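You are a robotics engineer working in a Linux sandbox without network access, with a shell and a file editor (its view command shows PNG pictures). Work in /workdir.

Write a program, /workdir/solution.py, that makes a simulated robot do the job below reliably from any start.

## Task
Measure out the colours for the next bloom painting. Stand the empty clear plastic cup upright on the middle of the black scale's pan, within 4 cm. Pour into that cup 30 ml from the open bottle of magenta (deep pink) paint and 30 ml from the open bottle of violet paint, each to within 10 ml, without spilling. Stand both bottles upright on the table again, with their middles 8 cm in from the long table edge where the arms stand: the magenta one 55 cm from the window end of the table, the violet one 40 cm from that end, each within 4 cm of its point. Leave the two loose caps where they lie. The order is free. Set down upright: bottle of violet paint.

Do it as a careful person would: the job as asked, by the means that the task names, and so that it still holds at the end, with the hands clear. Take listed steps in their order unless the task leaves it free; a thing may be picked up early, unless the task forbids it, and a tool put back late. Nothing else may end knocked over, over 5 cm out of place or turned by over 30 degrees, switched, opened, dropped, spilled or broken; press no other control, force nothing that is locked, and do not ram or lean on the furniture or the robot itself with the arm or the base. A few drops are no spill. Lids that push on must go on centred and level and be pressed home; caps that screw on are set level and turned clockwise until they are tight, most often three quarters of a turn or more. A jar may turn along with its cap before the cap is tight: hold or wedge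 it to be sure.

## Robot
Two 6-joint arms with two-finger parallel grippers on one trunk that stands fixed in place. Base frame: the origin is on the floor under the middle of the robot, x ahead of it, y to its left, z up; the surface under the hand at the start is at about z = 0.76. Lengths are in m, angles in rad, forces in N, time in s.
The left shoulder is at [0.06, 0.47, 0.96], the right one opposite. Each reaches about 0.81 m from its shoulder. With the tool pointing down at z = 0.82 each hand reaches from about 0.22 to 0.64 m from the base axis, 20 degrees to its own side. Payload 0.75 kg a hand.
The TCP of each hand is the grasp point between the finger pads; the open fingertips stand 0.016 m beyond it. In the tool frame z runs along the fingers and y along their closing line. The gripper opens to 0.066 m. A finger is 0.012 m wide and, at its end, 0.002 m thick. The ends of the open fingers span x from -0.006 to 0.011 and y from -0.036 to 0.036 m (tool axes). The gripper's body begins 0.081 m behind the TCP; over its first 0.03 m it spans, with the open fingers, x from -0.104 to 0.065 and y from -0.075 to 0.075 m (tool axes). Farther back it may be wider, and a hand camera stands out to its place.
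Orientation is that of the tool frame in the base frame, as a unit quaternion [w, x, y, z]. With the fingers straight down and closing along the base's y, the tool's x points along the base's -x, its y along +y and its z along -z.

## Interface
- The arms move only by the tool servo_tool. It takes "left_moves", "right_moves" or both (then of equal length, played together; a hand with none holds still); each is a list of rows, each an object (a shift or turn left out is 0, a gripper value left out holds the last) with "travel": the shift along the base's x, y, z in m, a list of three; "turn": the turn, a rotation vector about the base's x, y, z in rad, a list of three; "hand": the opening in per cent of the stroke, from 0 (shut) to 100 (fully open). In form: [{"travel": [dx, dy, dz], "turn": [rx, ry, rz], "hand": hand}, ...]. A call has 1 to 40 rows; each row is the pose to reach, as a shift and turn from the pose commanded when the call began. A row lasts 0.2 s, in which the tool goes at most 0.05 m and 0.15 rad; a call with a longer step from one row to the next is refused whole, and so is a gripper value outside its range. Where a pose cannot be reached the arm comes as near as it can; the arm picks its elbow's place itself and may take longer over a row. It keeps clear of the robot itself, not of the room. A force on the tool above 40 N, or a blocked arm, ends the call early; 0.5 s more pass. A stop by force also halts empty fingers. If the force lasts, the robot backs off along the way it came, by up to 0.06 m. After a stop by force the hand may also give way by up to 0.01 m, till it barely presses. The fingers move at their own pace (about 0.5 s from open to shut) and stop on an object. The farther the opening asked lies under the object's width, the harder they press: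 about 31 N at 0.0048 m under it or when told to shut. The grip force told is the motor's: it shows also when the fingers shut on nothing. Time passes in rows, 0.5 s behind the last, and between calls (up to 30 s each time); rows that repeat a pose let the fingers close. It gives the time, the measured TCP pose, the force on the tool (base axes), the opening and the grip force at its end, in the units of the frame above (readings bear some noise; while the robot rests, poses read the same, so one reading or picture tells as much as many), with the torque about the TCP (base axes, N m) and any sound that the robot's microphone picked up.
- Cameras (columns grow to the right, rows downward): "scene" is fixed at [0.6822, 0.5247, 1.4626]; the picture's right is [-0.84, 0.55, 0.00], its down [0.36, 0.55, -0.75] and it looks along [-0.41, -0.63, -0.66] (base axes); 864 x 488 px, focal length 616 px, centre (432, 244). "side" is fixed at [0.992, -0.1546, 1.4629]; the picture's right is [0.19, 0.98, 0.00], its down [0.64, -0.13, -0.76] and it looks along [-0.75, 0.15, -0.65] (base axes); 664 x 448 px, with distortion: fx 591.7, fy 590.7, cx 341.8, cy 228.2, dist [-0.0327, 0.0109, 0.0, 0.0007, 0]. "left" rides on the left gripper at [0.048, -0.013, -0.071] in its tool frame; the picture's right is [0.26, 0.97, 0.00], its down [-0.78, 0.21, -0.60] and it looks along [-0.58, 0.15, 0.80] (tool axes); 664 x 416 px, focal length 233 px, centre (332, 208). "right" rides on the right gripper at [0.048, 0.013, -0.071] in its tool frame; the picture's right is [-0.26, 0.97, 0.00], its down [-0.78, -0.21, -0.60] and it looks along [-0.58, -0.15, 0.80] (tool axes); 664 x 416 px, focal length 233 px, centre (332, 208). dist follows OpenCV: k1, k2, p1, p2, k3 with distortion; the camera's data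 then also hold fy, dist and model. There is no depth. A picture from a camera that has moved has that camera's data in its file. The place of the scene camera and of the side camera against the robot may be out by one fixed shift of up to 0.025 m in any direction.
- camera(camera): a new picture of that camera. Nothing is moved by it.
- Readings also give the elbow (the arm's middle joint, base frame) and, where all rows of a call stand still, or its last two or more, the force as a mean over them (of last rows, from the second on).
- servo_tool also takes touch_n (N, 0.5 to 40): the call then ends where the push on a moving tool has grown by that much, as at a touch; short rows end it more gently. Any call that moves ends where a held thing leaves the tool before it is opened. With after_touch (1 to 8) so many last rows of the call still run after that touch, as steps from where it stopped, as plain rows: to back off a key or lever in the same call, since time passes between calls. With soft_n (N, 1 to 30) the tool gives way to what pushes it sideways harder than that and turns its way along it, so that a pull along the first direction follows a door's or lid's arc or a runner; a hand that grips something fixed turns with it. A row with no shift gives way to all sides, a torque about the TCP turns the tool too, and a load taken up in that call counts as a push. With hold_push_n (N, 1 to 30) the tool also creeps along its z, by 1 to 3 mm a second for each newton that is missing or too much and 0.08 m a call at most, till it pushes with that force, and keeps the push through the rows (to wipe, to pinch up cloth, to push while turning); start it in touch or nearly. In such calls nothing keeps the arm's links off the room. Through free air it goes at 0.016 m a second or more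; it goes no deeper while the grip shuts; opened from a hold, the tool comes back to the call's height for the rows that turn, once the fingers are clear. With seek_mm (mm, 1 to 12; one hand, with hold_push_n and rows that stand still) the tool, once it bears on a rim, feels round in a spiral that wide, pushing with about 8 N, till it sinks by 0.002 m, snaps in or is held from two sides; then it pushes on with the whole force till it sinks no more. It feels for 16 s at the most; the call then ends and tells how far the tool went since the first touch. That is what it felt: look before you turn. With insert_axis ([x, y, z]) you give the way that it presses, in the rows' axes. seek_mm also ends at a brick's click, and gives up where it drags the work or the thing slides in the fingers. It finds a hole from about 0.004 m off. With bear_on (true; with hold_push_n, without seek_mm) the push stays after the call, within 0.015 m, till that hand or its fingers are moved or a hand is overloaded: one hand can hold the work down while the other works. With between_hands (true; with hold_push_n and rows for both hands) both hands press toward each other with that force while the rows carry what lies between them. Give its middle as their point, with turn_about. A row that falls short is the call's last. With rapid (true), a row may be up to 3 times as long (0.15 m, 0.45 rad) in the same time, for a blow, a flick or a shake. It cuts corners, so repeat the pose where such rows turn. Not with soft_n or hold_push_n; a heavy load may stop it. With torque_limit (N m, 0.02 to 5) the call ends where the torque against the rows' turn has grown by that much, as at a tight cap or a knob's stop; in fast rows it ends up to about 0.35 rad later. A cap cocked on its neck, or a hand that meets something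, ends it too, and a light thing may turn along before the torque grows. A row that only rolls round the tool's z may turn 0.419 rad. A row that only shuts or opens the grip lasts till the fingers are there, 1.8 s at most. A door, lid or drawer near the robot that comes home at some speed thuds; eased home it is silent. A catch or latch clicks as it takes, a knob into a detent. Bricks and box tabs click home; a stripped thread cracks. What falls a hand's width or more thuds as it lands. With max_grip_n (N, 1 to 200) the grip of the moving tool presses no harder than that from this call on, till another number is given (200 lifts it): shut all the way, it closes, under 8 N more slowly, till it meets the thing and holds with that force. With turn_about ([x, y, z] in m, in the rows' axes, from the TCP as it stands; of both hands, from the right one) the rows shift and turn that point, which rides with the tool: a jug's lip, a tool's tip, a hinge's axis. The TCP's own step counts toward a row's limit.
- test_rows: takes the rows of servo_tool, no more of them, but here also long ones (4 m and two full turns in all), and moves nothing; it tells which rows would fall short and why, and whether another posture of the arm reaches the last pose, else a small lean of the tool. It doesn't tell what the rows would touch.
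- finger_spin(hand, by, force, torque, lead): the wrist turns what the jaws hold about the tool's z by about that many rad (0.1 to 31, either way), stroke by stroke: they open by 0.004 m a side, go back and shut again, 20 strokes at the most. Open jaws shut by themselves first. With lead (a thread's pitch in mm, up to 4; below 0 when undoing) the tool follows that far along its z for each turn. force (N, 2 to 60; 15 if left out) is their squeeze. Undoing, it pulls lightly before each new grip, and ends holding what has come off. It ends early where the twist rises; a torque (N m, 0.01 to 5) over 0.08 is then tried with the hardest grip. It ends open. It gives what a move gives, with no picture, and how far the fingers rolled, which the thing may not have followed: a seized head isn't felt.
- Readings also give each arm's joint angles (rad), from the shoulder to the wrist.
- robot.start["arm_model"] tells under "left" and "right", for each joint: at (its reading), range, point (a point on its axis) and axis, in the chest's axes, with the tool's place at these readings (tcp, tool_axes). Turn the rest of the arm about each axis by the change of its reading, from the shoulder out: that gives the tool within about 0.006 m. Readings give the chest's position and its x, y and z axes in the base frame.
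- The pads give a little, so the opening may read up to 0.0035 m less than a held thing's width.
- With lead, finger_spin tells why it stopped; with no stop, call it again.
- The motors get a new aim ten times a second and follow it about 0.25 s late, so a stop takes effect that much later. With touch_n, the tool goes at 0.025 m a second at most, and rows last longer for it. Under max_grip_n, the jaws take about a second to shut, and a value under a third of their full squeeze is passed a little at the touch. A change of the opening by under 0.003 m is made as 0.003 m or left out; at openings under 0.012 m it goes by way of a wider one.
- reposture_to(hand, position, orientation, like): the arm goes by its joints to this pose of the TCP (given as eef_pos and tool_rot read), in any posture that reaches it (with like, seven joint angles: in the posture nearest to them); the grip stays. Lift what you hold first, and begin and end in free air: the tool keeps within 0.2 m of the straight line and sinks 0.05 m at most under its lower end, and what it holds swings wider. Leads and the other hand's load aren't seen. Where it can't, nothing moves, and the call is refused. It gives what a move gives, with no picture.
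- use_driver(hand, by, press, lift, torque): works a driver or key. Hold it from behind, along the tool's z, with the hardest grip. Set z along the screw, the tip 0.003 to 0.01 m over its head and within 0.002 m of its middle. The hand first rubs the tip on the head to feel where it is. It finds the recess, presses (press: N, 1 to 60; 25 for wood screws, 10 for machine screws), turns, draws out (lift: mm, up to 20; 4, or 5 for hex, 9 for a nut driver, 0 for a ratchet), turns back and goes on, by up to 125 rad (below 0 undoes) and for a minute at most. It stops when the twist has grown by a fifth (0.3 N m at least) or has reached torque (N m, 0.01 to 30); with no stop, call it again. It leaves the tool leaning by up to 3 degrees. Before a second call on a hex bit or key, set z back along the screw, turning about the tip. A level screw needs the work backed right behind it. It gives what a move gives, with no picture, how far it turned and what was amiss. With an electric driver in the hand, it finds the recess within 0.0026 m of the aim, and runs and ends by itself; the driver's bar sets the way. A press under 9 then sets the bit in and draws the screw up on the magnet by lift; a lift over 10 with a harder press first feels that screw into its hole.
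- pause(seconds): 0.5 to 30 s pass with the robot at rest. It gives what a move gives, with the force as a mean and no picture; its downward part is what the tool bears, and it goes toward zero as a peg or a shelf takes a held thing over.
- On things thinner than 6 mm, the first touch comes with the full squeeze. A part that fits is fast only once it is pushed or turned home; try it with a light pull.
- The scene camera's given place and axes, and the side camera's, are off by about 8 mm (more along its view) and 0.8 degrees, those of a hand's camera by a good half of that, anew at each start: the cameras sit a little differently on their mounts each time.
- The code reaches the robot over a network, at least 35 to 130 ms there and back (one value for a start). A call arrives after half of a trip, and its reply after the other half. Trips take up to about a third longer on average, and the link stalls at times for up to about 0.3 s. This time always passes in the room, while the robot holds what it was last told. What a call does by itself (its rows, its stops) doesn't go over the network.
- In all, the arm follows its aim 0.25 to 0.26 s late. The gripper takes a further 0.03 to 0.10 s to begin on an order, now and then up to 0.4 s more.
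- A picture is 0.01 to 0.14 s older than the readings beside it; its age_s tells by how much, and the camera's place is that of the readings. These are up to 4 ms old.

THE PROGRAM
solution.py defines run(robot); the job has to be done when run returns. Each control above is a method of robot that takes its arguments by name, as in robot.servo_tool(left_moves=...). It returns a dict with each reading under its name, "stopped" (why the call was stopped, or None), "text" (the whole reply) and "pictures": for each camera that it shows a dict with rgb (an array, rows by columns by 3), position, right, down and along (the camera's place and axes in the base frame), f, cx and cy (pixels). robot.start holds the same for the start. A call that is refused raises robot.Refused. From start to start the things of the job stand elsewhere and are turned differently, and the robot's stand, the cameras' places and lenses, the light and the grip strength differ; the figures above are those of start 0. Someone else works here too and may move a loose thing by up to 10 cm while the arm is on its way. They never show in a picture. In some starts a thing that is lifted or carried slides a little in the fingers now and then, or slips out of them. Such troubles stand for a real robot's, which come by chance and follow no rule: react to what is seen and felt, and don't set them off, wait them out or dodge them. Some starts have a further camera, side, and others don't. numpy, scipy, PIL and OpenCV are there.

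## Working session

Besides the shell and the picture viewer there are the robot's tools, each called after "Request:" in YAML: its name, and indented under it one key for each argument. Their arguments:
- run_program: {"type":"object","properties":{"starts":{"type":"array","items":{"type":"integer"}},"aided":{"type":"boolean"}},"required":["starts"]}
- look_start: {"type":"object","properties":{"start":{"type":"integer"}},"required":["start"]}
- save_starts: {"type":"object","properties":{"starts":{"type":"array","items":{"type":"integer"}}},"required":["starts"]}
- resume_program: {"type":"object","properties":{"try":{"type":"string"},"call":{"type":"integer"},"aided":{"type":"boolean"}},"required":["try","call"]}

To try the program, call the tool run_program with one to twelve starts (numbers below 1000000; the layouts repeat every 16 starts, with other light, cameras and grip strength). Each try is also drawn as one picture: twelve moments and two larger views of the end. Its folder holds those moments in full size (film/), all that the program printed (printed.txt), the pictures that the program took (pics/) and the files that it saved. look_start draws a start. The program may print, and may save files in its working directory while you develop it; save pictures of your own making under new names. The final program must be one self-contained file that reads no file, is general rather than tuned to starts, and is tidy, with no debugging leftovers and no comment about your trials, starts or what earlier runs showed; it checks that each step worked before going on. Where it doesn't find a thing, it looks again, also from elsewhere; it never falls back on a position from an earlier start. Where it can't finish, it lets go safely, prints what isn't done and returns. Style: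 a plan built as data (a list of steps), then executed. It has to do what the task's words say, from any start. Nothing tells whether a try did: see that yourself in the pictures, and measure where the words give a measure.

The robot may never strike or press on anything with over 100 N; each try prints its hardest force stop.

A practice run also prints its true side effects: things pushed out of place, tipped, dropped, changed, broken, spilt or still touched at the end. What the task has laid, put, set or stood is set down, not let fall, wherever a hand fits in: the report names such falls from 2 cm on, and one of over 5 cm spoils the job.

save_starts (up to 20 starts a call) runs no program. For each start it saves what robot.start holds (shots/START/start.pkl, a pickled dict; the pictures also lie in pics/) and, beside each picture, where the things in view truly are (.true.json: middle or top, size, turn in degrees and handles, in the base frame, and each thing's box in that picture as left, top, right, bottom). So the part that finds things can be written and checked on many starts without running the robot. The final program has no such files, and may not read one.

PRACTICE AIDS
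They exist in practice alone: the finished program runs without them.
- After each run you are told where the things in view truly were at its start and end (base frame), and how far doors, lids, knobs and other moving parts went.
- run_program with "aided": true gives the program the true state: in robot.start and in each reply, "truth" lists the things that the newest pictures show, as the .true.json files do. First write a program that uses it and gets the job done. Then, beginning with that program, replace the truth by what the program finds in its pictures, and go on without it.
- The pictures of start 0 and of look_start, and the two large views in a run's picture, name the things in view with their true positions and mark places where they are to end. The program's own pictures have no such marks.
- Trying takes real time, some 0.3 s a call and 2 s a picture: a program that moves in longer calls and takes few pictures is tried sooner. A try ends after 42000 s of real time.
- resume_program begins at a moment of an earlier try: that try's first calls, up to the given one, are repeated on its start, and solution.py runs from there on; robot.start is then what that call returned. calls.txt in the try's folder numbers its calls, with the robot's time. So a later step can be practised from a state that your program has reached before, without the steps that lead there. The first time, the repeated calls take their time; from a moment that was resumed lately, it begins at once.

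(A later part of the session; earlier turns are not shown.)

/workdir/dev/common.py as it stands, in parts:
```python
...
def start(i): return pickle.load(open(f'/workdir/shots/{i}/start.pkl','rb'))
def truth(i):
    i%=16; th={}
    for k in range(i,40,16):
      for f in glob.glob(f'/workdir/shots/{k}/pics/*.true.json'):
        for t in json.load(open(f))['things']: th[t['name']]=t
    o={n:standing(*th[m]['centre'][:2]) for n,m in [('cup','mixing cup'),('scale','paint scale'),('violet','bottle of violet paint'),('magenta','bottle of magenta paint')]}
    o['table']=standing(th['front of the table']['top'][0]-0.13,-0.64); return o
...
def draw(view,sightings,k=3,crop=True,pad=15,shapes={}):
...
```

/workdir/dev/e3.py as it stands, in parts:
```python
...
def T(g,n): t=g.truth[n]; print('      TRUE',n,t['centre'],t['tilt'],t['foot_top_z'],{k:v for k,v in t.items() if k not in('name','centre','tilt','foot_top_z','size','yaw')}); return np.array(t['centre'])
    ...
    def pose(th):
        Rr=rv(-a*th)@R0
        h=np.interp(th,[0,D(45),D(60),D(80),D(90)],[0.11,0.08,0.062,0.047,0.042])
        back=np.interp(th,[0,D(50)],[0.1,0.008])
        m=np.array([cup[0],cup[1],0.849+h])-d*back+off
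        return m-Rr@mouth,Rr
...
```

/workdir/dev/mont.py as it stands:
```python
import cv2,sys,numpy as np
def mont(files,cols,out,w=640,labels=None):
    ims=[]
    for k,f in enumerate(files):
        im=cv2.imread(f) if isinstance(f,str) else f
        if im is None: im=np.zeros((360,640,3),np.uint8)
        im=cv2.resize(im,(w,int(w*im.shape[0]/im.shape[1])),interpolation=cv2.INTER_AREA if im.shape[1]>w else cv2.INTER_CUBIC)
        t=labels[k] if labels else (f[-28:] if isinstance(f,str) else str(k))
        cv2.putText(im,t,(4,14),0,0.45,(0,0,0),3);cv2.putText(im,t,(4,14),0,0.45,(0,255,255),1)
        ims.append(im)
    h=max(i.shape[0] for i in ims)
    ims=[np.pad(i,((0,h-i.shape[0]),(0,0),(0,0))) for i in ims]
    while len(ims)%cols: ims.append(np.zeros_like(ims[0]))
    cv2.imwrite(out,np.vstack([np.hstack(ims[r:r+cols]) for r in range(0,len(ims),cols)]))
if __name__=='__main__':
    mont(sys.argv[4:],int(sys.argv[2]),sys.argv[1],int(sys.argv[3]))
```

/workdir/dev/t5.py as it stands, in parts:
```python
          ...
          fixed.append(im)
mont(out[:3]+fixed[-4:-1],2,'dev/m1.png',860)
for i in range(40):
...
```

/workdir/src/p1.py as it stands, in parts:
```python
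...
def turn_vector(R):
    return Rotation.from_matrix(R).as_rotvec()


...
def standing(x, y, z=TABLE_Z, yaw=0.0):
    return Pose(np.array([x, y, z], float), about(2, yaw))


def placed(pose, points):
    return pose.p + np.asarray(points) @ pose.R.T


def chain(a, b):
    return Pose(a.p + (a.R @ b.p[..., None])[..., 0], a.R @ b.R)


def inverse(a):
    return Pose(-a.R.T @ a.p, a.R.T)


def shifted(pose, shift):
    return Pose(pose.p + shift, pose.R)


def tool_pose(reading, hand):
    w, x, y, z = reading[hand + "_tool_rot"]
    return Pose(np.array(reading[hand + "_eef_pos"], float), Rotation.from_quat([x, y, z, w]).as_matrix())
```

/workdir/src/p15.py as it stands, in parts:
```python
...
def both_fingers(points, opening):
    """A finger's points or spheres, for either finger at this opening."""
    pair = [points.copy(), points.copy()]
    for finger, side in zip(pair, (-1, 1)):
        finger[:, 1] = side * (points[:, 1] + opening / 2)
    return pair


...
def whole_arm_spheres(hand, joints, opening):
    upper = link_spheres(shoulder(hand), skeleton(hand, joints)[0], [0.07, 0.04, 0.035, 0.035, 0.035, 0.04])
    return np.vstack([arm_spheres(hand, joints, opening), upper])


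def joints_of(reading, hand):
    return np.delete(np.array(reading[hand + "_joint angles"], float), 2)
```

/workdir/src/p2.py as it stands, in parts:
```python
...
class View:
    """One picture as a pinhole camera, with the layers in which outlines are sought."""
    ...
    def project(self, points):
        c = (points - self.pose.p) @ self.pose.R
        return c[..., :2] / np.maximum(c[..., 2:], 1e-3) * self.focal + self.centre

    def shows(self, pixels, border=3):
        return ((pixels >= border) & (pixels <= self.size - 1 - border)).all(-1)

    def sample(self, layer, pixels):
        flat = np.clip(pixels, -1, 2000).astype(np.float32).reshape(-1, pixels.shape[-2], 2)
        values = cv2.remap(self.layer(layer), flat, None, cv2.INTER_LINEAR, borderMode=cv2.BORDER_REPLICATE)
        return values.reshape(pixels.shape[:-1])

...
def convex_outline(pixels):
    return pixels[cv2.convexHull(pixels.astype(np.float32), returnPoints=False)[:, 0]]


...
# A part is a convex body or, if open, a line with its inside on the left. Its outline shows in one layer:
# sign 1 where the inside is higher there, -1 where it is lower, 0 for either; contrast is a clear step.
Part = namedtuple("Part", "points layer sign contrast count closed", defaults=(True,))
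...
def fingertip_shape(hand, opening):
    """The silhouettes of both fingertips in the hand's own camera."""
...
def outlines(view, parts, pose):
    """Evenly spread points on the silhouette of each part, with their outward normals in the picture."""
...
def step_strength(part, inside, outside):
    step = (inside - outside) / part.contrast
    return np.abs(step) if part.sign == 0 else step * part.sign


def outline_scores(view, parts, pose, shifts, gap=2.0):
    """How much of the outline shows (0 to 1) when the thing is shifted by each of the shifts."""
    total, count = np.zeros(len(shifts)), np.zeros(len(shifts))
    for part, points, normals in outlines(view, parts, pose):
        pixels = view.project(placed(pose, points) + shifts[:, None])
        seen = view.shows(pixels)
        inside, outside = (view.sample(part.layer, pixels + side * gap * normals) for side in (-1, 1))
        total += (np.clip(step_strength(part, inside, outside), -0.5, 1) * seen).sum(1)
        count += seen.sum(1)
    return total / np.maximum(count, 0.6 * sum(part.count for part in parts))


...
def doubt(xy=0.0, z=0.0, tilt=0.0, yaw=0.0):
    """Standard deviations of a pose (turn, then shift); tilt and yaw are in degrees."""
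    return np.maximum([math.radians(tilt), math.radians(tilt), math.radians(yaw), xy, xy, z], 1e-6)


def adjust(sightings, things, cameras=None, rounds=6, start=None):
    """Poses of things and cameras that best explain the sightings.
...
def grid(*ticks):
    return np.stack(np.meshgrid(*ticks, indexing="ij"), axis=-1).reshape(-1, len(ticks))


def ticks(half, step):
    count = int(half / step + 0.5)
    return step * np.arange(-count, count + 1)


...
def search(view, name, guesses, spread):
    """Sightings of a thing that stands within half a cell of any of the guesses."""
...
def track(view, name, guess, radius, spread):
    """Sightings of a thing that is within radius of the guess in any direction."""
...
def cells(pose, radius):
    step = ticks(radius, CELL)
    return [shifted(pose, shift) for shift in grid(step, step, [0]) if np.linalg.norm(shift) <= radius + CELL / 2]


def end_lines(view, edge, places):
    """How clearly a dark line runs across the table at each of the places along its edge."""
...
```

```bash
cd /workdir; cat > src/p3.py <<'E'


# ------------------------------------------------------------------ the map

SURE = {"scale": 0.5, "cup": 0.6, "magenta": 0.42, "violet": 0.42, "edge": 0.45}     # least share of an outline that shows
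WORK_AREA = grid(np.arange(0.22, 0.64, CELL), np.arange(-0.46, 0.56, CELL))
HAND_DOUBT = doubt(0.008, 0.008, 2.5, 2.5)           # of a hand, against its readings
FIXED_DOUBT, TRUED_DOUBT = doubt(0.018, 0.018, 0.8, 0.8), doubt(0.002, 0.002, 0.1, 0.1)


class Eyes:
    """The cameras, and the map of where the things are."""

    def __init__(self, robot, arms):
        self.robot, self.arms = robot, arms
        self.fixed = [camera for camera in robot.start["pictures"] if camera not in SIDE]
        self.where, self.trued, self.corner = {}, {}, None
        self.mount, self.mount_errors = {}, {hand: [] for hand in SIDE}

    def view(self, camera):
        view = View(camera, self.robot.camera(camera=camera)["pictures"][camera])
        view.blockers = np.vstack([arm.spheres() for arm in self.arms.values() if arm.hand != camera])
        view.pose = self.trued.get(camera, view.pose)
        if camera in SIDE:
            arm = self.arms[camera]
            self.mount.setdefault(camera, chain(inverse(arm.pose), view.pose))
            view.tool = chain(view.pose, inverse(self.mount[camera]))
            if arm.opening > 0.9 * FULL_OPENING and len(self.mount_errors[camera]) < 8:
                self.check_mount(view, arm)
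            view.pose = chain(view.tool, self.camera_in_tool(camera))
            view.covers = [convex_outline(view.project(placed(view.tool, hull))) for hull in both_fingers(FINGER_HULL, arm.opening)]
        return view

    def check_mount(self, view, arm):
        """Notes how far the camera sits off its given place, from where it sees the open fingertips."""
        parts, step = fingertip_shape(arm.hand, arm.opening), ticks(0.012, 0.002)
        shifts = grid(step, step, step) @ view.tool.R.T
        scores = outline_scores(view, parts, view.tool, shifts, 3) - 300 * (shifts ** 2).sum(1)
        seen = fit(view, "fingers", shifted(view.tool, shifts[scores.argmax()]), doubt(0.01, 0.01), parts=parts)
        if seen.score > 0.5:
            self.mount_errors[arm.hand].append((view.tool.p - seen.pose.p) @ view.tool.R)

    def camera_in_tool(self, hand):
        return shifted(self.mount[hand], np.median(self.mount_errors[hand] or [np.zeros(3)], axis=0))

    def is_held(self, name):
        return any(arm.load == name for arm in self.arms.values())

    def on_scale(self, pose):
        return "scale" in self.where and (np.abs(chain(inverse(self.where["scale"]), pose).p[:2]) < np.array(SCALE_SIZE[:2]) / 2).all()

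    def settled(self, name, pose):
        """The pose of a thing that stands at this place, on the table or on the scale."""
        height = TABLE_Z + (PAN[2] if name not in ("scale", "edge") and self.on_scale(pose) else 0)
        return standing(*pose.p[:2], height, math.atan2(pose.R[1, 0], pose.R[0, 0]))

    def place_of(self, sighting):
        """Where the line of sight puts a thing, given what it stands on."""
        if self.is_held(sighting.name):
            return sighting.pose
        middle = placed(sighting.pose, SHAPES[sighting.name][0].points).mean(0)
        ray, rise = middle - sighting.view.pose.p, self.settled(sighting.name, sighting.pose).p[2] - sighting.pose.p[2]
        return self.settled(sighting.name, shifted(sighting.pose, ray * rise / min(ray[2], -0.05)))

    def freedom(self, name, view=None):
        """How far a thing's pose may give way to its outline: in the map, or as one untrued camera sees it."""
        yaw = 10 if name in ("scale", "edge") else 0
        if self.is_held(name):
            return doubt(0.02, 0.02, 4, 4)
        return doubt(0.05, 0, 0, yaw) if view is None else doubt(0.03, 0.015, 3, yaw)

    def searches(self, name):
        """Ever wider sets of places at which to seek a thing."""
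        if name == "edge":
            yield [standing(x, 0, yaw=yaw) for x in np.arange(0.18, 0.4, CELL) for yaw in np.radians(ticks(6, 1))]
            return
        if name in self.where:
            yield [self.settled(name, pose) for pose in cells(self.where[name], 0.12)]
        for yaw in [0] + (sorted(range(-168, 181, 12), key=abs)[1:] if name == "scale" else []):
            yield [self.settled(name, standing(x, y, yaw=math.radians(yaw))) for x, y in WORK_AREA]

    def agreed(self, sightings):
        """The sure sightings, one of each view, that agree best about a thing's place."""
        sure = [s for s in sightings if s.score >= SURE[s.name]]
        places = [self.place_of(s) for s in sure]
        best = []
        for centre in places:
            near = [s for s, place in zip(sure, places) if np.linalg.norm(chain(inverse(centre), place).p * self.extent(s.name)) < 0.05]
            near = list({s.view: s for s in sorted(near, key=lambda s: s.score)}.values())
            best = max(best, near, key=lambda group: sum(s.score for s in group))
        return best

    @staticmethod
    def extent(name):
        return np.array([1, name != "edge", 1])

    def find(self, name, views, widely):
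        found = []
        if name in self.where:
            found = self.agreed([s for view in views for s in track(view, name, self.where[name], 0.03, self.freedom(name, view))])
        for guesses in self.searches(name) if widely and not self.is_held(name) else ():
            if found:
                break
            found = self.agreed([s for view in views for s in search(view, name, guesses, self.freedom(name, view))])
        return found

    def locate(self, names, views, widely=True):
        """Brings the map up to date from these pictures and gives the names that were not seen."""
        cameras = {view: (view.pose, HAND_DOUBT if view.tool else TRUED_DOUBT if view.name in self.trued else FIXED_DOUBT) for view in views}
        things, sightings = {}, []

        def settle():
            poses = adjust(sightings, things, cameras, start={view: view.pose for view in views})
            self.where.update({name: poses[name] for name in things})
            for view in views:
                view.pose = poses[view]

        for name in names:
            found = self.find(name, views, widely)
            if found:
                expected = self.where[name] if self.is_held(name) else self.place_of(max(found, key=lambda s: s.score))
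                things[name] = (expected, self.freedom(name))
                sightings += found
                settle()
        if things:
            closer = doubt(0.004, 0.002, 0.5, 0.5)
            sightings = [fit(view, name, self.where[name], closer, (4, 2.5)) for view in views for name in things]
            sightings = [s for s in sightings if s.score >= SURE[s.name] - 0.1]
            settle()
        return [name for name in names if name not in {s.name for s in sightings}]

    def measure_table(self, views):
        """Finds the corner between the long edge and the window end, and keeps the fixed cameras as trued."""
        edge, places = self.where["edge"], np.arange(-0.9, -0.3, 0.002)
        lines = sum(gaussian_filter1d(np.clip(end_lines(view, edge, places), 0, 0.08), 2) for view in views)
        if lines.max() > 0.015:
            self.corner = shifted(edge, edge.R[:, 1] * places[lines.argmax()])
            self.trued = {view.name: view.pose for view in views if not view.tool}

    def seen_from_hand(self, hand, name, expected, radius):
        """A thing's pose in the tool's frame, as the hand's own camera sees it, or None."""
        view = self.view(hand)
        found = track(view, name, expected(view.tool), radius, doubt(0.02, 0.02, 5))
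        return view, chain(inverse(view.tool), found[0].pose) if found and found[0].score >= SURE[name] - 0.1 else None
E
cat > dev/t7.py <<'E'
exec(open('/workdir/dev/common.py').read())
class FA:
    def __init__(s,h,r): s.hand=h; s.r=r; s.pose=tool_pose(r,h); s.opening=r[h+'_opening']; s.load=None
    def spheres(s): return whole_arm_spheres(s.hand,joints_of(s.r,s.hand),s.opening)
class FR:
    def __init__(s,i): s.start=start(i)
    def camera(s,camera): return s.start
side=int(sys.argv[1])
for i in range(int(sys.argv[2]),int(sys.argv[3])):
    r=FR(i)
    if not side: del r.start['pictures']['side']
    e=Eyes(r,{h:FA(h,r.start) for h in SIDE}); t0=time.time()
    views=[e.view(c) for c in r.start['pictures']]
    miss=e.locate(['scale','magenta','violet','cup','edge'],views)
    e.measure_table(views); T=truth(i)
    g=placed(e.corner,[.08,.55,0])[:2]-T['table'].p[:2]-[.08,.55] if e.corner else np.nan
    print(i,miss,{n[:3]:((e.where[n].p-T[n].p)[:2]*1e3).round().astype(int).tolist() for n in T if n in e.where},'goal',np.round(g*1e3),'yaw',np.degrees([turn_vector(e.where[n].R)[2] for n in('scale','edge')]).round(1),round(time.time()-t0,1),flush=True)
E
export OMP_NUM_THREADS=1 OPENBLAS_NUM_THREADS=1; python3 dev/t7.py 1 0 20 > /tmp/a.txt 2>&1 & python3 dev/t7.py 0 20 40 > /tmp/b.txt 2>&1; wait; cat /tmp/a.txt /tmp/b.txt
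```

```text
0 [] {'cup': [6, 0], 'sca': [4, 1], 'vio': [2, -3], 'mag': [4, 2]} goal [ -2. -11.] yaw [-0.4 -0.5] 6.2
1 [] {'cup': [2, 1], 'sca': [1, -3], 'vio': [2, -6], 'mag': [0, 4]} goal [ -5. -20.] yaw [-0.1 -0.1] 5.7
2 [] {'cup': [1, 1], 'sca': [0, -1], 'vio': [1, -4], 'mag': [-2, 0]} goal [ -4. -16.] yaw [0.2 0. ] 5.9
3 [] {'cup': [1, 5], 'sca': [0, 2], 'vio': [-1, -1], 'mag': [-1, 5]} goal [ -7. -11.] yaw [-0.1 -0.2] 6.6
4 [] {'cup': [-2, 6], 'sca': [-4, 4], 'vio': [-2, 1], 'mag': [-5, 7]} goal [-8. -4.] yaw [0.  0.2] 5.8
5 [] {'cup': [-4, 5], 'sca': [-5, 2], 'vio': [-4, -1], 'mag': [-8, 3]} goal [-11.  -9.] yaw [0.2 0.1] 5.4
6 [] {'cup': [-3, -7], 'sca': [-2, -10], 'vio': [2, -13], 'mag': [-4, -8]} goal [ -6. -24.] yaw [0.4 0.4] 6.1
7 [] {'cup': [-5, 0], 'sca': [-4, -2], 'vio': [-4, -4], 'mag': [-5, 0]} goal [-8. -1.] yaw [0.4 0.4] 5.9
8 [] {'cup': [6, 0], 'sca': [5, -1], 'vio': [4, -3], 'mag': [5, 1]} goal [ -1. -17.] yaw [-0.3 -0.3] 5.9
9 [] {'cup': [-2, 7], 'sca': [-3, 5], 'vio': [-3, 2], 'mag': [-3, 6]} goal [-7. -6.] yaw [-0.2 -0. ] 6.0
10 [] {'cup': [-1, 5], 'sca': [-4, 2], 'vio': [-4, -1], 'mag': [-4, 6]} goal [-11. -13.] yaw [-0.2 -0.3] 5.9
11 [] {'cup': [10, 2], 'sca': [6, 1], 'vio': [4, -2], 'mag': [9, 3]} goal [-1. -9.] yaw [-0.4 -0.4] 5.8
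12 [] {'cup': [3, 5], 'sca': [2, 1], 'vio': [4, -1], 'mag': [1, 4]} goal [ -3. -12.] yaw [-0.   0.1] 5.6
13 [] {'cup': [1, 1], 'sca': [0, -3], 'vio': [1, -6], 'mag': [-1, -1]} goal [ -4. -14.] yaw [0.1 0.2] 6.7
14 [] {'cup': [-1, 0], 'sca': [-2, -3], 'vio': [-2, -8], 'mag': [-2, -2]} goal [ -8. -16.] yaw [ 0.1 -0. ] 5.9
15 [] {'cup': [0, 2], 'sca': [1, -1], 'vio': [1, -4], 'mag': [-2, 0]} goal [ -4. -11.] yaw [0.1 0.3] 5.9
16 [] {'cup': [1, 3], 'sca': [-2, 2], 'vio': [-1, -1], 'mag': [-3, 4]} goal [-5. -1.] yaw [-0.1  0.1] 5.9
17 [] {'cup': [5, -1], 'sca': [5, -3], 'vio': [7, -4], 'mag': [5, 1]} goal [  0. -15.] yaw [0.2 0.1] 5.5
18 [] {'cup': [5, 5], 'sca': [5, 3], 'vio': [7, 2], 'mag': [2, 4]} goal [ 2. -6.] yaw [0.1 0.3] 5.4
19 [] {'cup': [6, -3], 'sca': [6, -6], 'vio': [7, -8], 'mag': [3, -3]} goal [  3. -27.] yaw [-0.1 -0.2] 5.2
20 [] {'cup': [1, 1], 'sca': [-1, 0], 'vio': [1, -2], 'mag': [0, 3]} goal [-4. -4.] yaw [-0.2 -0. ] 4.7
21 [] {'cup': [3, 0], 'sca': [4, -2], 'vio': [5, -5], 'mag': [1, -2]} goal [-1. -7.] yaw [0.2 0.3] 4.5
22 [] {'cup': [-2, -9], 'sca': [3, -9], 'vio': [6, -9], 'mag': [-3, -11]} goal [2. 2.] yaw [1. 1.] 4.7
23 [] {'cup': [5, 3], 'sca': [4, 0], 'vio': [8, -4], 'mag': [3, 4]} goal [ 2. -9.] yaw [0.6 0.7] 4.1
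24 [] {'cup': [8, -1], 'sca': [4, -3], 'vio': [3, -6], 'mag': [5, 2]} goal [ -3. -16.] yaw [-0.5 -0.6] 4.8
25 [] {'cup': [6, 3], 'sca': [5, 0], 'vio': [7, -5], 'mag': [5, 3]} goal [ -1. -16.] yaw [0.1 0.1] 4.8
26 [] {'cup': [-2, 6], 'sca': [-6, 4], 'vio': [-5, 0], 'mag': [-9, 13]} goal [-13. -17.] yaw [-0.3 -0.2] 4.0
27 [] {'cup': [18, 7], 'sca': [9, 5], 'vio': [8, -2], 'mag': [15, 9]} goal [0. 2.] yaw [-0.7 -0.9] 4.3
28 [] {'cup': [2, 4], 'sca': [-2, -1], 'vio': [-3, -4], 'mag': [0, 3]} goal [-10. -13.] yaw [-0.8 -0.6] 4.7
29 [] {'cup': [0, 4], 'sca': [-3, 1], 'vio': [-2, -3], 'mag': [-3, 2]} goal [-7. -8.] yaw [0.  0.1] 4.5
30 [] {'cup': [-4, 0], 'sca': [-1, -5], 'vio': [4, -8], 'mag': [-3, 0]} goal [ -3. -12.] yaw [1.  0.9] 3.8
31 [] {'cup': [2, 2], 'sca': [0, -4], 'vio': [0, -6], 'mag': [0, 1]} goal [ -4. -16.] yaw [-0.2 -0. ] 4.2
32 [] {'cup': [4, 7], 'sca': [1, 5], 'vio': [4, -2], 'mag': [-1, 6]} goal [ -1. -13.] yaw [0.4 0.6] 4.5
33 [] {'cup': [7, -10], 'sca': [7, -10], 'vio': [4, -5], 'mag': [3, -9]} goal [ 2. -9.] yaw [-0.7 -0.4] 4.5
34 [] {'cup': [5, 2], 'sca': [3, -1], 'vio': [3, -5], 'mag': [2, 3]} goal [ -4. -16.] yaw [-0.5 -0.4] 4.3
35 [] {'cup': [6, 5], 'sca': [3, 1], 'vio': [2, -2], 'mag': [5, 6]} goal [ -5. -17.] yaw [-0.4 -0.3] 4.1
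36 [] {'cup': [0, 5], 'sca': [0, 3], 'vio': [4, 0], 'mag': [-3, 6]} goal [-3. -5.] yaw [0.4 0.6] 4.4
37 [] {'cup': [5, 2], 'sca': [5, 0], 'vio': [7, -4], 'mag': [3, 1]} goal [ -0. -12.] yaw [0.3 0.2] 4.5
38 [] {'cup': [-1, -3], 'sca': [2, -4], 'vio': [-2, -3], 'mag': [-2, -4]} goal [-0. 19.] yaw [-0.2 -0. ] 3.9
39 [] {'cup': [-64, -469], 'sca': [4, -4], 'vio': [6, -8], 'mag': [3, -2]} goal [ -0. -21.] yaw [0.7 0.3] 4.2
```

```bash
cd /workdir; cat > dev/t8.py <<'E'
src=open('/workdir/dev/t7.py').read(); exec(src[:src.index('side=int')])
out=[]
for i in range(40):
    r=FR(i); e=Eyes(r,{h:FA(h,r.start) for h in SIDE}); views=[e.view(c) for c in r.start['pictures']]
    e.locate(['scale','magenta','violet'],views); T=truth(i); o=[]
    for v in views:
        S=search(v,'cup',next(e.searches('cup')),e.freedom('cup',v))
        good=[s for s in S if np.linalg.norm(e.place_of(s).p-T['cup'].p)<.04]; bad=[s for s in S if s not in good] if 0 else [s for s in S if np.linalg.norm(e.place_of(s).p-T['cup'].p)>=.04]
        o.append(f"{v.name} {max([s.score for s in good],default=0):.2f}/{max([s.score for s in bad],default=0):.2f}")
        if bad and bad[0].score>.55: out.append(draw(v,bad[:1]))
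    print(i,o)
mont(out[:24],8,'dev/m1.png',210)
E
python3 dev/t8.py
```

```text
0 ['scene 0.93/0.84', 'right 0.00/0.81', 'left 0.85/0.73', 'side 0.86/0.76']
1 ['scene 0.94/0.91', 'right 0.95/0.82', 'left 0.00/0.91', 'side 1.00/0.86']
2 ['scene 0.92/0.80', 'right 0.91/0.85', 'left 0.95/0.66', 'side 0.98/0.91']
3 ['scene 1.00/0.92', 'right 0.83/0.80', 'left 1.00/0.85', 'side 0.93/0.76']
4 ['scene 0.90/0.82', 'right 0.98/0.75', 'left 0.90/0.88', 'side 0.98/0.99']
5 ['scene 0.99/0.89', 'right 0.00/0.83', 'left 0.86/0.64', 'side 0.97/0.80']
6 ['scene 0.90/0.70', 'right 1.00/0.93', 'left 1.00/0.73', 'side 0.93/0.86']
7 ['scene 0.98/0.89', 'right 0.00/0.86', 'left 0.84/0.84', 'side 0.00/0.85']
8 ['scene 0.94/0.71', 'right 0.70/0.80', 'left 0.91/0.78', 'side 0.98/0.69']
9 ['scene 0.99/0.90', 'right 0.00/0.83', 'left 0.80/0.74', 'side 0.97/0.75']
10 ['scene 0.99/0.83', 'right 0.00/0.86', 'left 0.92/0.84', 'side 0.99/0.78']
11 ['scene 0.98/0.77', 'right 0.00/0.77', 'left 0.92/0.85', 'side 1.00/0.85']
12 ['scene 0.98/0.85', 'right 0.00/0.72', 'left 0.88/0.76', 'side 0.87/0.69']
13 ['scene 0.97/0.88', 'right 0.00/0.95', 'left 0.87/0.70', 'side 0.86/0.69']
14 ['scene 0.97/0.87', 'right 0.00/0.77', 'left 0.98/0.77', 'side 0.98/0.77']
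15 ['scene 0.99/0.87', 'right 0.00/0.85', 'left 0.87/0.94', 'side 0.92/0.80']
16 ['scene 0.90/0.72', 'right 0.00/0.73', 'left 0.88/0.84', 'side 0.94/0.00']
17 ['scene 0.99/0.86', 'right 0.98/0.93', 'left 0.97/0.80', 'side 0.98/0.72']
18 ['scene 1.00/0.83', 'right 0.90/0.85', 'left 0.90/0.71', 'side 0.91/0.84']
19 ['scene 0.87/0.80', 'right 0.00/0.78', 'left 0.93/0.78', 'side 0.95/0.84']
20 ['scene 0.99/0.90', 'right 0.89/0.76', 'left 0.90/0.84', 'side 0.94/0.84']
21 ['scene 1.00/0.81', 'right 0.00/0.75', 'left 0.83/0.64', 'side 0.97/0.87']
22 ['scene 0.93/0.69', 'right 0.00/0.83', 'left 0.97/0.77', 'side 0.95/0.92']
23 ['scene 0.93/0.90', 'right 0.76/0.86', 'left 0.87/0.85', 'side 0.91/0.90']
24 ['scene 1.00/0.78', 'right 0.95/0.71', 'left 0.84/0.74', 'side 1.00/0.86']
25 ['scene 0.98/0.76', 'right 0.00/0.83', 'left 0.90/0.84', 'side 0.97/0.84']
26 ['scene 0.99/0.85', 'right 0.00/0.86', 'left 0.93/0.81', 'side 0.98/0.87']
27 ['scene 0.91/0.76', 'right 0.00/0.85', 'left 0.84/0.70', 'side 0.98/0.80']
28 ['scene 0.92/0.75', 'right 0.00/0.83', 'left 0.94/0.83', 'side 0.98/0.77']
29 ['scene 0.96/0.94', 'right 0.00/0.75', 'left 0.95/0.71', 'side 0.86/0.67']
30 ['scene 0.99/0.86', 'right 0.00/0.75', 'left 0.92/0.86', 'side 1.00/0.91']
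31 ['scene 0.90/0.69', 'right 0.00/0.82', 'left 0.89/0.77', 'side 0.93/0.82']
32 ['scene 1.00/0.87', 'right 0.00/0.74', 'left 0.87/0.77', 'side 0.90/0.74']
33 ['scene 1.00/0.84', 'right 0.00/0.82', 'left 0.94/0.76', 'side 0.98/0.85']
34 ['scene 1.00/0.92', 'right 0.00/0.83', 'left 0.97/0.86', 'side 0.92/0.78']
35 ['scene 0.94/0.78', 'right 0.00/0.77', 'left 0.97/0.82', 'side 0.99/0.85']
36 ['scene 0.94/0.85', 'right 0.00/0.80', 'left 0.92/0.72', 'side 0.95/0.85']
37 ['scene 1.00/0.78', 'right 0.00/0.73', 'left 0.89/0.62', 'side 1.00/0.92']
38 ['scene 0.88/0.79', 'right 0.00/0.87', 'left 0.96/0.75', 'side 0.94/0.71']
39 ['scene 0.86/0.85', 'right 0.00/0.83', 'left 0.88/0.80', 'side 0.99/0.66']
```

View /workdir/dev/m1.png

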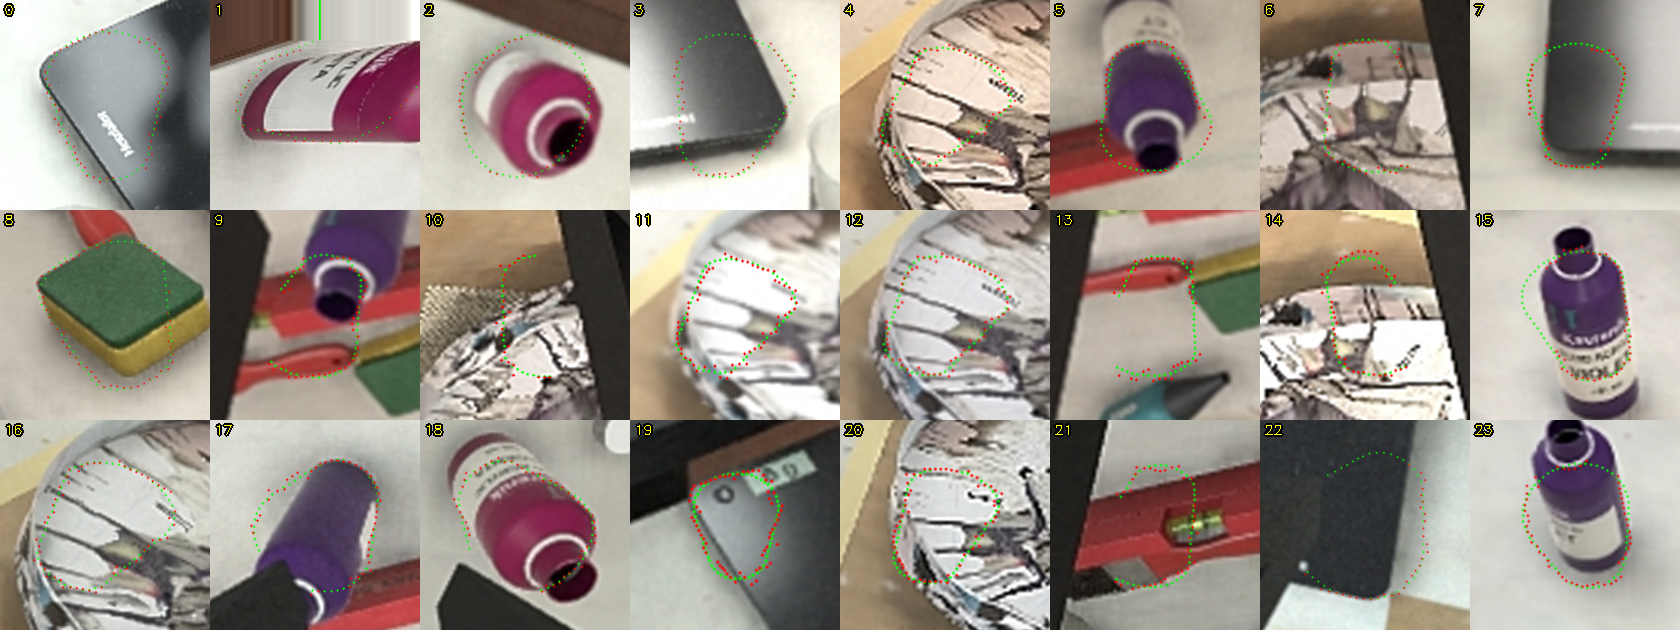

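```bash
cd /workdir; ls src dev
```

```text
dev:
an1.py
an3.py
arm0.py
common.py
e1.py
e2.py
e3.py
kin.py
lib0.py
m1.png
m2.png
m3.png
mont.py
summ.py
t1.py
t2.py
t3.py
t4.py
t5.py
t6.py
t7.py
t8.py

src:
p1.py
p15.py
p2.py
p3.py
```

```bash
cd /workdir; cat > dev/t9.py <<'E'
src=open('/workdir/dev/t7.py').read(); exec(src[:src.index('side=int')])
D=[];out=[]
def add(v,s):
    for part,p,n in outlines(v,SHAPES['cup'],s.pose):
        u=v.project(placed(s.pose,p)); ok=v.shows(u); D.append(np.c_[v.sample('grey',u+2*n),v.sample('grey',u-2*n)][ok])
    out.append(draw(v,[],crop=False,k=1)); u=v.project(placed(s.pose,SHAPES['cup'][0].points)); c=(u.min(0)+u.max(0))/2; h=int(np.ptp(u,axis=0).max()*1.3); out[-1]=cv2.getRectSubPix(out[-1],(h,h),tuple(c))
for i in range(0,40,3):
    r=FR(i); e=Eyes(r,{h:FA(h,r.start) for h in SIDE}); views=[e.view(c) for c in r.start['pictures']]
    e.locate(['scale','magenta','violet'],views); T=truth(i)
    for v in views:
        S=search(v,'cup',[T['cup']],e.freedom('cup',v))
        if S and S[0].score>.8 and v.name!='right': add(v,S[0])
for f in sorted(glob.glob('runs/006_start0/pics/*.png')):
    if 'right' in f or ('left' in f and not f.endswith(('035_left.png','113_left.png'))): continue
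    v=View('x',pic(f)); s=track(v,'scale',truth(0)['scale'],0.035,doubt(.03,.02,4,4))[0]
    S=search(v,'cup',[shifted(s.pose,s.pose.R@PAN)],doubt(.01,.002)); add(v,S[0]); print(f,S[0].score)
D=np.vstack(D)
for a in np.arange(0,1.15,.1):
    m=(D[:,0]>=a)&(D[:,0]<a+.1)
    if m.sum()>3: print(round(a,1),m.sum(),np.percentile(D[m,1]-D[m,0],[5,25,50,75,95]))
mont(out[-48:],12,'dev/m1.png',140)
E
python3 dev/t9.py
```

```text
runs/006_start0/pics/035_left.png 0.7033349275588989
runs/006_start0/pics/036_scene.png 0.9319584369659424
runs/006_start0/pics/039_scene.png 0.8017812967300415
runs/006_start0/pics/076_scene.png 0.8756594657897949
runs/006_start0/pics/077_side.png 0.8296582102775574
runs/006_start0/pics/099_scene.png 0.9251081943511963
runs/006_start0/pics/100_side.png 0.7778444290161133
runs/006_start0/pics/113_left.png 0.7898601293563843
runs/006_start0/pics/114_scene.png 0.8907687664031982
0.0 15 [0.073 0.121 0.16  0.24  0.345]
0.1 130 [-0.     0.055  0.128  0.21   0.303]
0.2 131 [-0.035  0.034  0.11   0.186  0.343]
0.3 109 [-0.157 -0.09   0.002  0.098  0.335]
0.4 80 [-0.215 -0.152  0.002  0.083  0.295]
0.5 28 [-0.283 -0.25  -0.082  0.09   0.221]
0.6 186 [-0.291 -0.076 -0.046 -0.014  0.168]
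0.7 108 [-0.393 -0.278 -0.081  0.01   0.124]
0.8 502 [-0.472 -0.377 -0.244 -0.111 -0.023]
0.9 1116 [-0.525 -0.36  -0.242 -0.122 -0.068]
1.0 599 [-0.565 -0.305 -0.191 -0.094 -0.044]
1.1 157 [-0.566 -0.291 -0.208 -0.104 -0.007]
```

View /workdir/dev/m1.png

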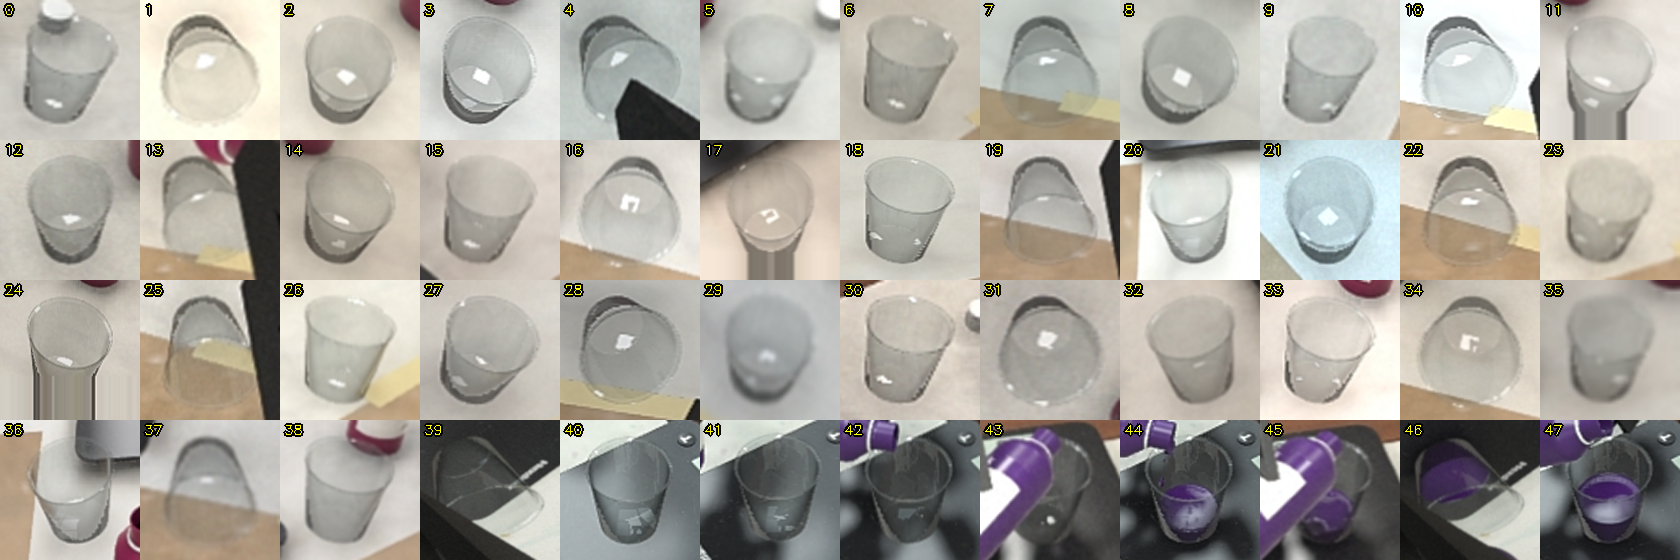

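```bash
cd /workdir; python3 - <<'E'
s=open('src/p2.py').read()
s=s.replace('''    return np.abs(step) if part.sign == 0 else step * part.sign
''','''    if part.sign:
        return step * part.sign
    step = np.where(outside > 0.55, -step, np.where(outside < 0.25, step, np.abs(step)))
    return step * np.clip((inside / np.maximum(outside, 0.01) - 0.35) / 0.1, 0, 1)
''')
s=s.replace('''# sign 1 where the inside is higher there, -1 where it is lower, 0 for either; contrast is a clear step.''','''# sign 1 where the inside is higher there, -1 where it is lower; contrast is a plain step. Sign 0 is for
# clear plastic, which dims a pale ground, though never to black, and greys a dark one.''')
open('src/p2.py','w').write(s)
E
sed -i 's/bad\[0\].score>.55/bad[0].score>.62/' dev/t8.py; python3 dev/t8.py | tr -d "[]',"; python3 dev/t9.py | grep runs/ ; python3 dev/t8.py >/dev/null
```

```text
0 scene 0.86/0.73 right 0.00/0.81 left 0.83/0.79 side 0.86/0.74
1 scene 0.91/0.62 right 0.95/0.74 left 0.85/0.81 side 1.00/0.86
2 scene 0.88/0.78 right 0.91/0.77 left 0.82/0.62 side 0.98/0.81
3 scene 0.95/0.69 right 0.83/0.68 left 0.98/0.68 side 0.91/0.67
4 scene 0.90/0.73 right 0.94/0.66 left 0.80/0.86 side 0.98/0.79
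5 scene 0.96/0.66 right 0.00/0.76 left 0.82/0.64 side 0.96/0.80
6 scene 0.83/0.66 right 0.94/0.76 left 0.94/0.57 side 0.92/0.70
7 scene 0.94/0.73 right 0.00/0.68 left 0.81/0.78 side 0.83/0.82
8 scene 0.81/0.65 right 0.70/0.75 left 0.89/0.76 side 0.91/0.71
9 scene 0.90/0.69 right 0.00/0.73 left 0.73/0.64 side 0.97/0.58
10 scene 0.97/0.61 right 0.62/0.77 left 0.78/0.72 side 0.95/0.73
11 scene 0.96/0.70 right 0.00/0.77 left 0.92/0.79 side 1.00/0.85
12 scene 0.98/0.71 right 0.00/0.74 left 0.85/0.72 side 0.83/0.66
13 scene 0.92/0.66 right 0.81/0.80 left 0.83/0.74 side 0.81/0.67
14 scene 0.94/0.59 right 0.00/0.79 left 0.74/0.80 side 0.96/0.75
15 scene 0.99/0.85 right 0.00/0.77 left 0.67/0.84 side 0.85/0.63
16 scene 0.78/0.66 right 0.00/0.73 left 0.85/0.70 side 0.00/0.72
17 scene 0.99/0.70 right 0.93/0.86 left 0.96/0.72 side 0.94/0.67
18 scene 1.00/0.70 right 0.82/0.85 left 0.78/0.67 side 0.81/0.80
19 scene 0.70/0.78 right 0.00/0.66 left 0.92/0.66 side 0.90/0.66
20 scene 0.94/0.66 right 0.89/0.77 left 0.80/0.67 side 0.79/0.76
21 scene 1.00/0.59 right 0.00/0.74 left 0.82/0.55 side 0.83/0.69
22 scene 0.89/0.70 right 0.00/0.73 left 0.96/0.83 side 0.95/0.90
23 scene 0.89/0.63 right 0.76/0.71 left 0.85/0.64 side 0.88/0.77
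24 scene 0.95/0.69 right 0.95/0.67 left 0.83/0.61 side 1.00/0.68
25 scene 0.93/0.67 right 0.00/0.71 left 0.85/0.79 side 0.96/0.76
26 scene 0.99/0.67 right 0.00/0.72 left 0.82/0.71 side 0.98/0.81
27 scene 0.76/0.61 right 0.00/0.86 left 0.82/0.70 side 0.92/0.76
28 scene 0.81/0.60 right 0.00/0.75 left 0.83/0.67 side 0.98/0.70
29 scene 0.95/0.66 right 0.00/0.67 left 0.89/0.69 side 0.79/0.65
30 scene 0.96/0.65 right 0.00/0.73 left 0.91/0.71 side 1.00/0.79
31 scene 0.84/0.65 right 0.00/0.63 left 0.92/0.00 side 0.87/0.73
32 scene 1.00/0.68 right 0.00/0.74 left 0.84/0.79 side 0.00/0.73
33 scene 0.97/0.68 right 0.00/0.71 left 0.93/0.68 side 0.95/0.72
34 scene 1.00/0.79 right 0.99/0.82 left 0.76/0.79 side 0.91/0.78
35 scene 0.92/0.66 right 0.00/0.70 left 0.97/0.69 side 0.94/0.85
36 scene 0.77/0.59 right 0.00/0.77 left 0.77/0.58 side 0.95/0.75
37 scene 0.93/0.65 right 0.00/0.74 left 0.88/0.56 side 1.00/0.70
38 scene 0.83/0.70 right 0.00/0.83 left 0.96/0.60 side 0.86/0.72
39 scene 0.79/0.82 right 0.00/0.74 left 0.86/0.69 side 0.98/0.62
runs/006_start0/pics/035_left.png 0.6680246591567993
runs/006_start0/pics/036_scene.png 0.8902218341827393
runs/006_start0/pics/039_scene.png 0.7878844141960144
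runs/006_start0/pics/076_scene.png 0.8149794340133667
runs/006_start0/pics/077_side.png 0.8061392307281494
runs/006_start0/pics/099_scene.png 0.904578685760498
runs/006_start0/pics/100_side.png 0.7682714462280273
runs/006_start0/pics/113_left.png 0.7588328719139099
runs/006_start0/pics/114_scene.png 0.9046863913536072
```

```bash
cd /workdir; python3 - <<'E'
s=open('src/p2.py').read()
s=s.replace('''        inside, outside = (view.sample(part.layer, pixels + side * gap * normals) for side in (-1, 1))
        total += (np.clip(step_strength(part, inside, outside), -0.5, 1) * seen).sum(1)
''','''        inside, outside, before, after = (view.sample(part.layer, pixels + gap * way)
                                          for way in (-normals, normals, normals[:, ::-1] * [1, -1], normals[:, ::-1] * [-1, 1]))
        strength = step_strength(part, inside, outside) - np.maximum(np.abs(before - after) / part.contrast - 0.2, 0)
        total += (np.clip(strength, -0.5, 1) * seen).sum(1)
''')
open('src/p2.py','w').write(s)
E
sed -i 's/bad\[0\].score>.62/bad[0].score>.55/' dev/t8.py; python3 dev/t9.py | grep runs/ ; python3 dev/t8.py | tr -d "[]',"
```

```text
runs/006_start0/pics/035_left.png 0.5647027492523193
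runs/006_start0/pics/036_scene.png 0.6594628095626831
runs/006_start0/pics/039_scene.png 0.4917620122432709
runs/006_start0/pics/076_scene.png 0.4586426615715027
runs/006_start0/pics/077_side.png 0.5621660947799683
runs/006_start0/pics/099_scene.png 0.6932605504989624
runs/006_start0/pics/100_side.png 0.5277037620544434
runs/006_start0/pics/113_left.png 0.672793984413147
runs/006_start0/pics/114_scene.png 0.4451510012149811
0 scene 0.80/0.49 right 0.00/0.79 left 0.71/0.76 side 0.85/0.58
1 scene 0.78/0.34 right 0.87/0.47 left 0.89/0.64 side 0.99/0.51
2 scene 0.76/0.61 right 0.91/0.56 left 0.79/0.56 side 0.95/0.68
3 scene 0.92/0.50 right 0.83/0.48 left 0.91/0.39 side 0.87/0.66
4 scene 0.84/0.51 right 0.93/0.57 left 0.71/0.55 side 0.96/0.65
5 scene 0.86/0.43 right 0.00/0.44 left 0.73/0.60 side 0.93/0.56
6 scene 0.74/0.45 right 0.94/0.52 left 0.93/0.48 side 0.90/0.59
7 scene 0.84/0.50 right 0.60/0.57 left 0.74/0.62 side 0.73/0.60
8 scene 0.73/0.53 right 0.70/0.49 left 0.83/0.49 side 0.91/0.46
9 scene 0.85/0.49 right 0.00/0.55 left 0.68/0.41 side 0.97/0.45
10 scene 0.89/0.50 right 0.62/0.65 left 0.72/0.50 side 0.95/0.61
11 scene 0.94/0.47 right 0.00/0.74 left 0.84/0.63 side 0.99/0.74
12 scene 0.90/0.42 right 0.62/0.56 left 0.77/0.69 side 0.80/0.51
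13 scene 0.82/0.46 right 0.80/0.71 left 0.74/0.69 side 0.77/0.52
14 scene 0.86/0.35 right 0.00/0.62 left 0.71/0.52 side 0.96/0.53
15 scene 0.95/0.61 right 0.00/0.77 left 0.54/0.69 side 0.79/0.53
16 scene 0.69/0.45 right 0.00/0.53 left 0.75/0.51 side 0.70/0.56
17 scene 0.91/0.43 right 0.87/0.53 left 0.85/0.53 side 0.92/0.51
18 scene 0.98/0.65 right 0.78/0.74 left 0.69/0.66 side 0.75/0.57
19 scene 0.52/0.39 right 0.00/0.47 left 0.87/0.58 side 0.75/0.53
20 scene 0.87/0.46 right 0.89/0.58 left 0.74/0.65 side 0.78/0.62
21 scene 0.99/0.53 right 0.00/0.53 left 0.74/0.54 side 0.81/0.52
22 scene 0.81/0.55 right 0.00/0.59 left 0.88/0.69 side 0.95/0.72
23 scene 0.80/0.54 right 0.76/0.51 left 0.76/0.61 side 0.84/0.54
24 scene 0.92/0.59 right 0.91/0.32 left 0.77/0.51 side 0.98/0.60
25 scene 0.86/0.53 right 0.00/0.52 left 0.77/0.66 side 0.93/0.56
26 scene 0.96/0.48 right 0.00/0.53 left 0.73/0.43 side 0.95/0.70
27 scene 0.62/0.35 right 0.00/0.79 left 0.78/0.62 side 0.91/0.55
28 scene 0.71/0.38 right 0.00/0.53 left 0.80/0.61 side 0.97/0.53
29 scene 0.83/0.43 right 0.00/0.47 left 0.87/0.66 side 0.76/0.56
30 scene 0.92/0.40 right 0.00/0.71 left 0.84/0.36 side 0.99/0.59
31 scene 0.55/0.46 right 0.42/0.40 left 0.87/0.00 side 0.84/0.67
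32 scene 0.99/0.52 right 0.00/0.52 left 0.69/0.64 side 0.73/0.53
33 scene 0.90/0.38 right 0.00/0.51 left 0.74/0.39 side 0.92/0.57
34 scene 0.90/0.60 right 0.99/0.51 left 0.69/0.75 side 0.88/0.69
35 scene 0.88/0.44 right 0.55/0.53 left 0.91/0.49 side 0.93/0.74
36 scene 0.63/0.39 right 0.83/0.69 left 0.71/0.49 side 0.93/0.66
37 scene 0.83/0.50 right 0.00/0.55 left 0.74/0.50 side 0.99/0.54
38 scene 0.77/0.49 right 0.00/0.54 left 0.87/0.42 side 0.79/0.50
39 scene 0.64/0.50 right 0.00/0.54 left 0.78/0.62 side 0.91/0.41
```

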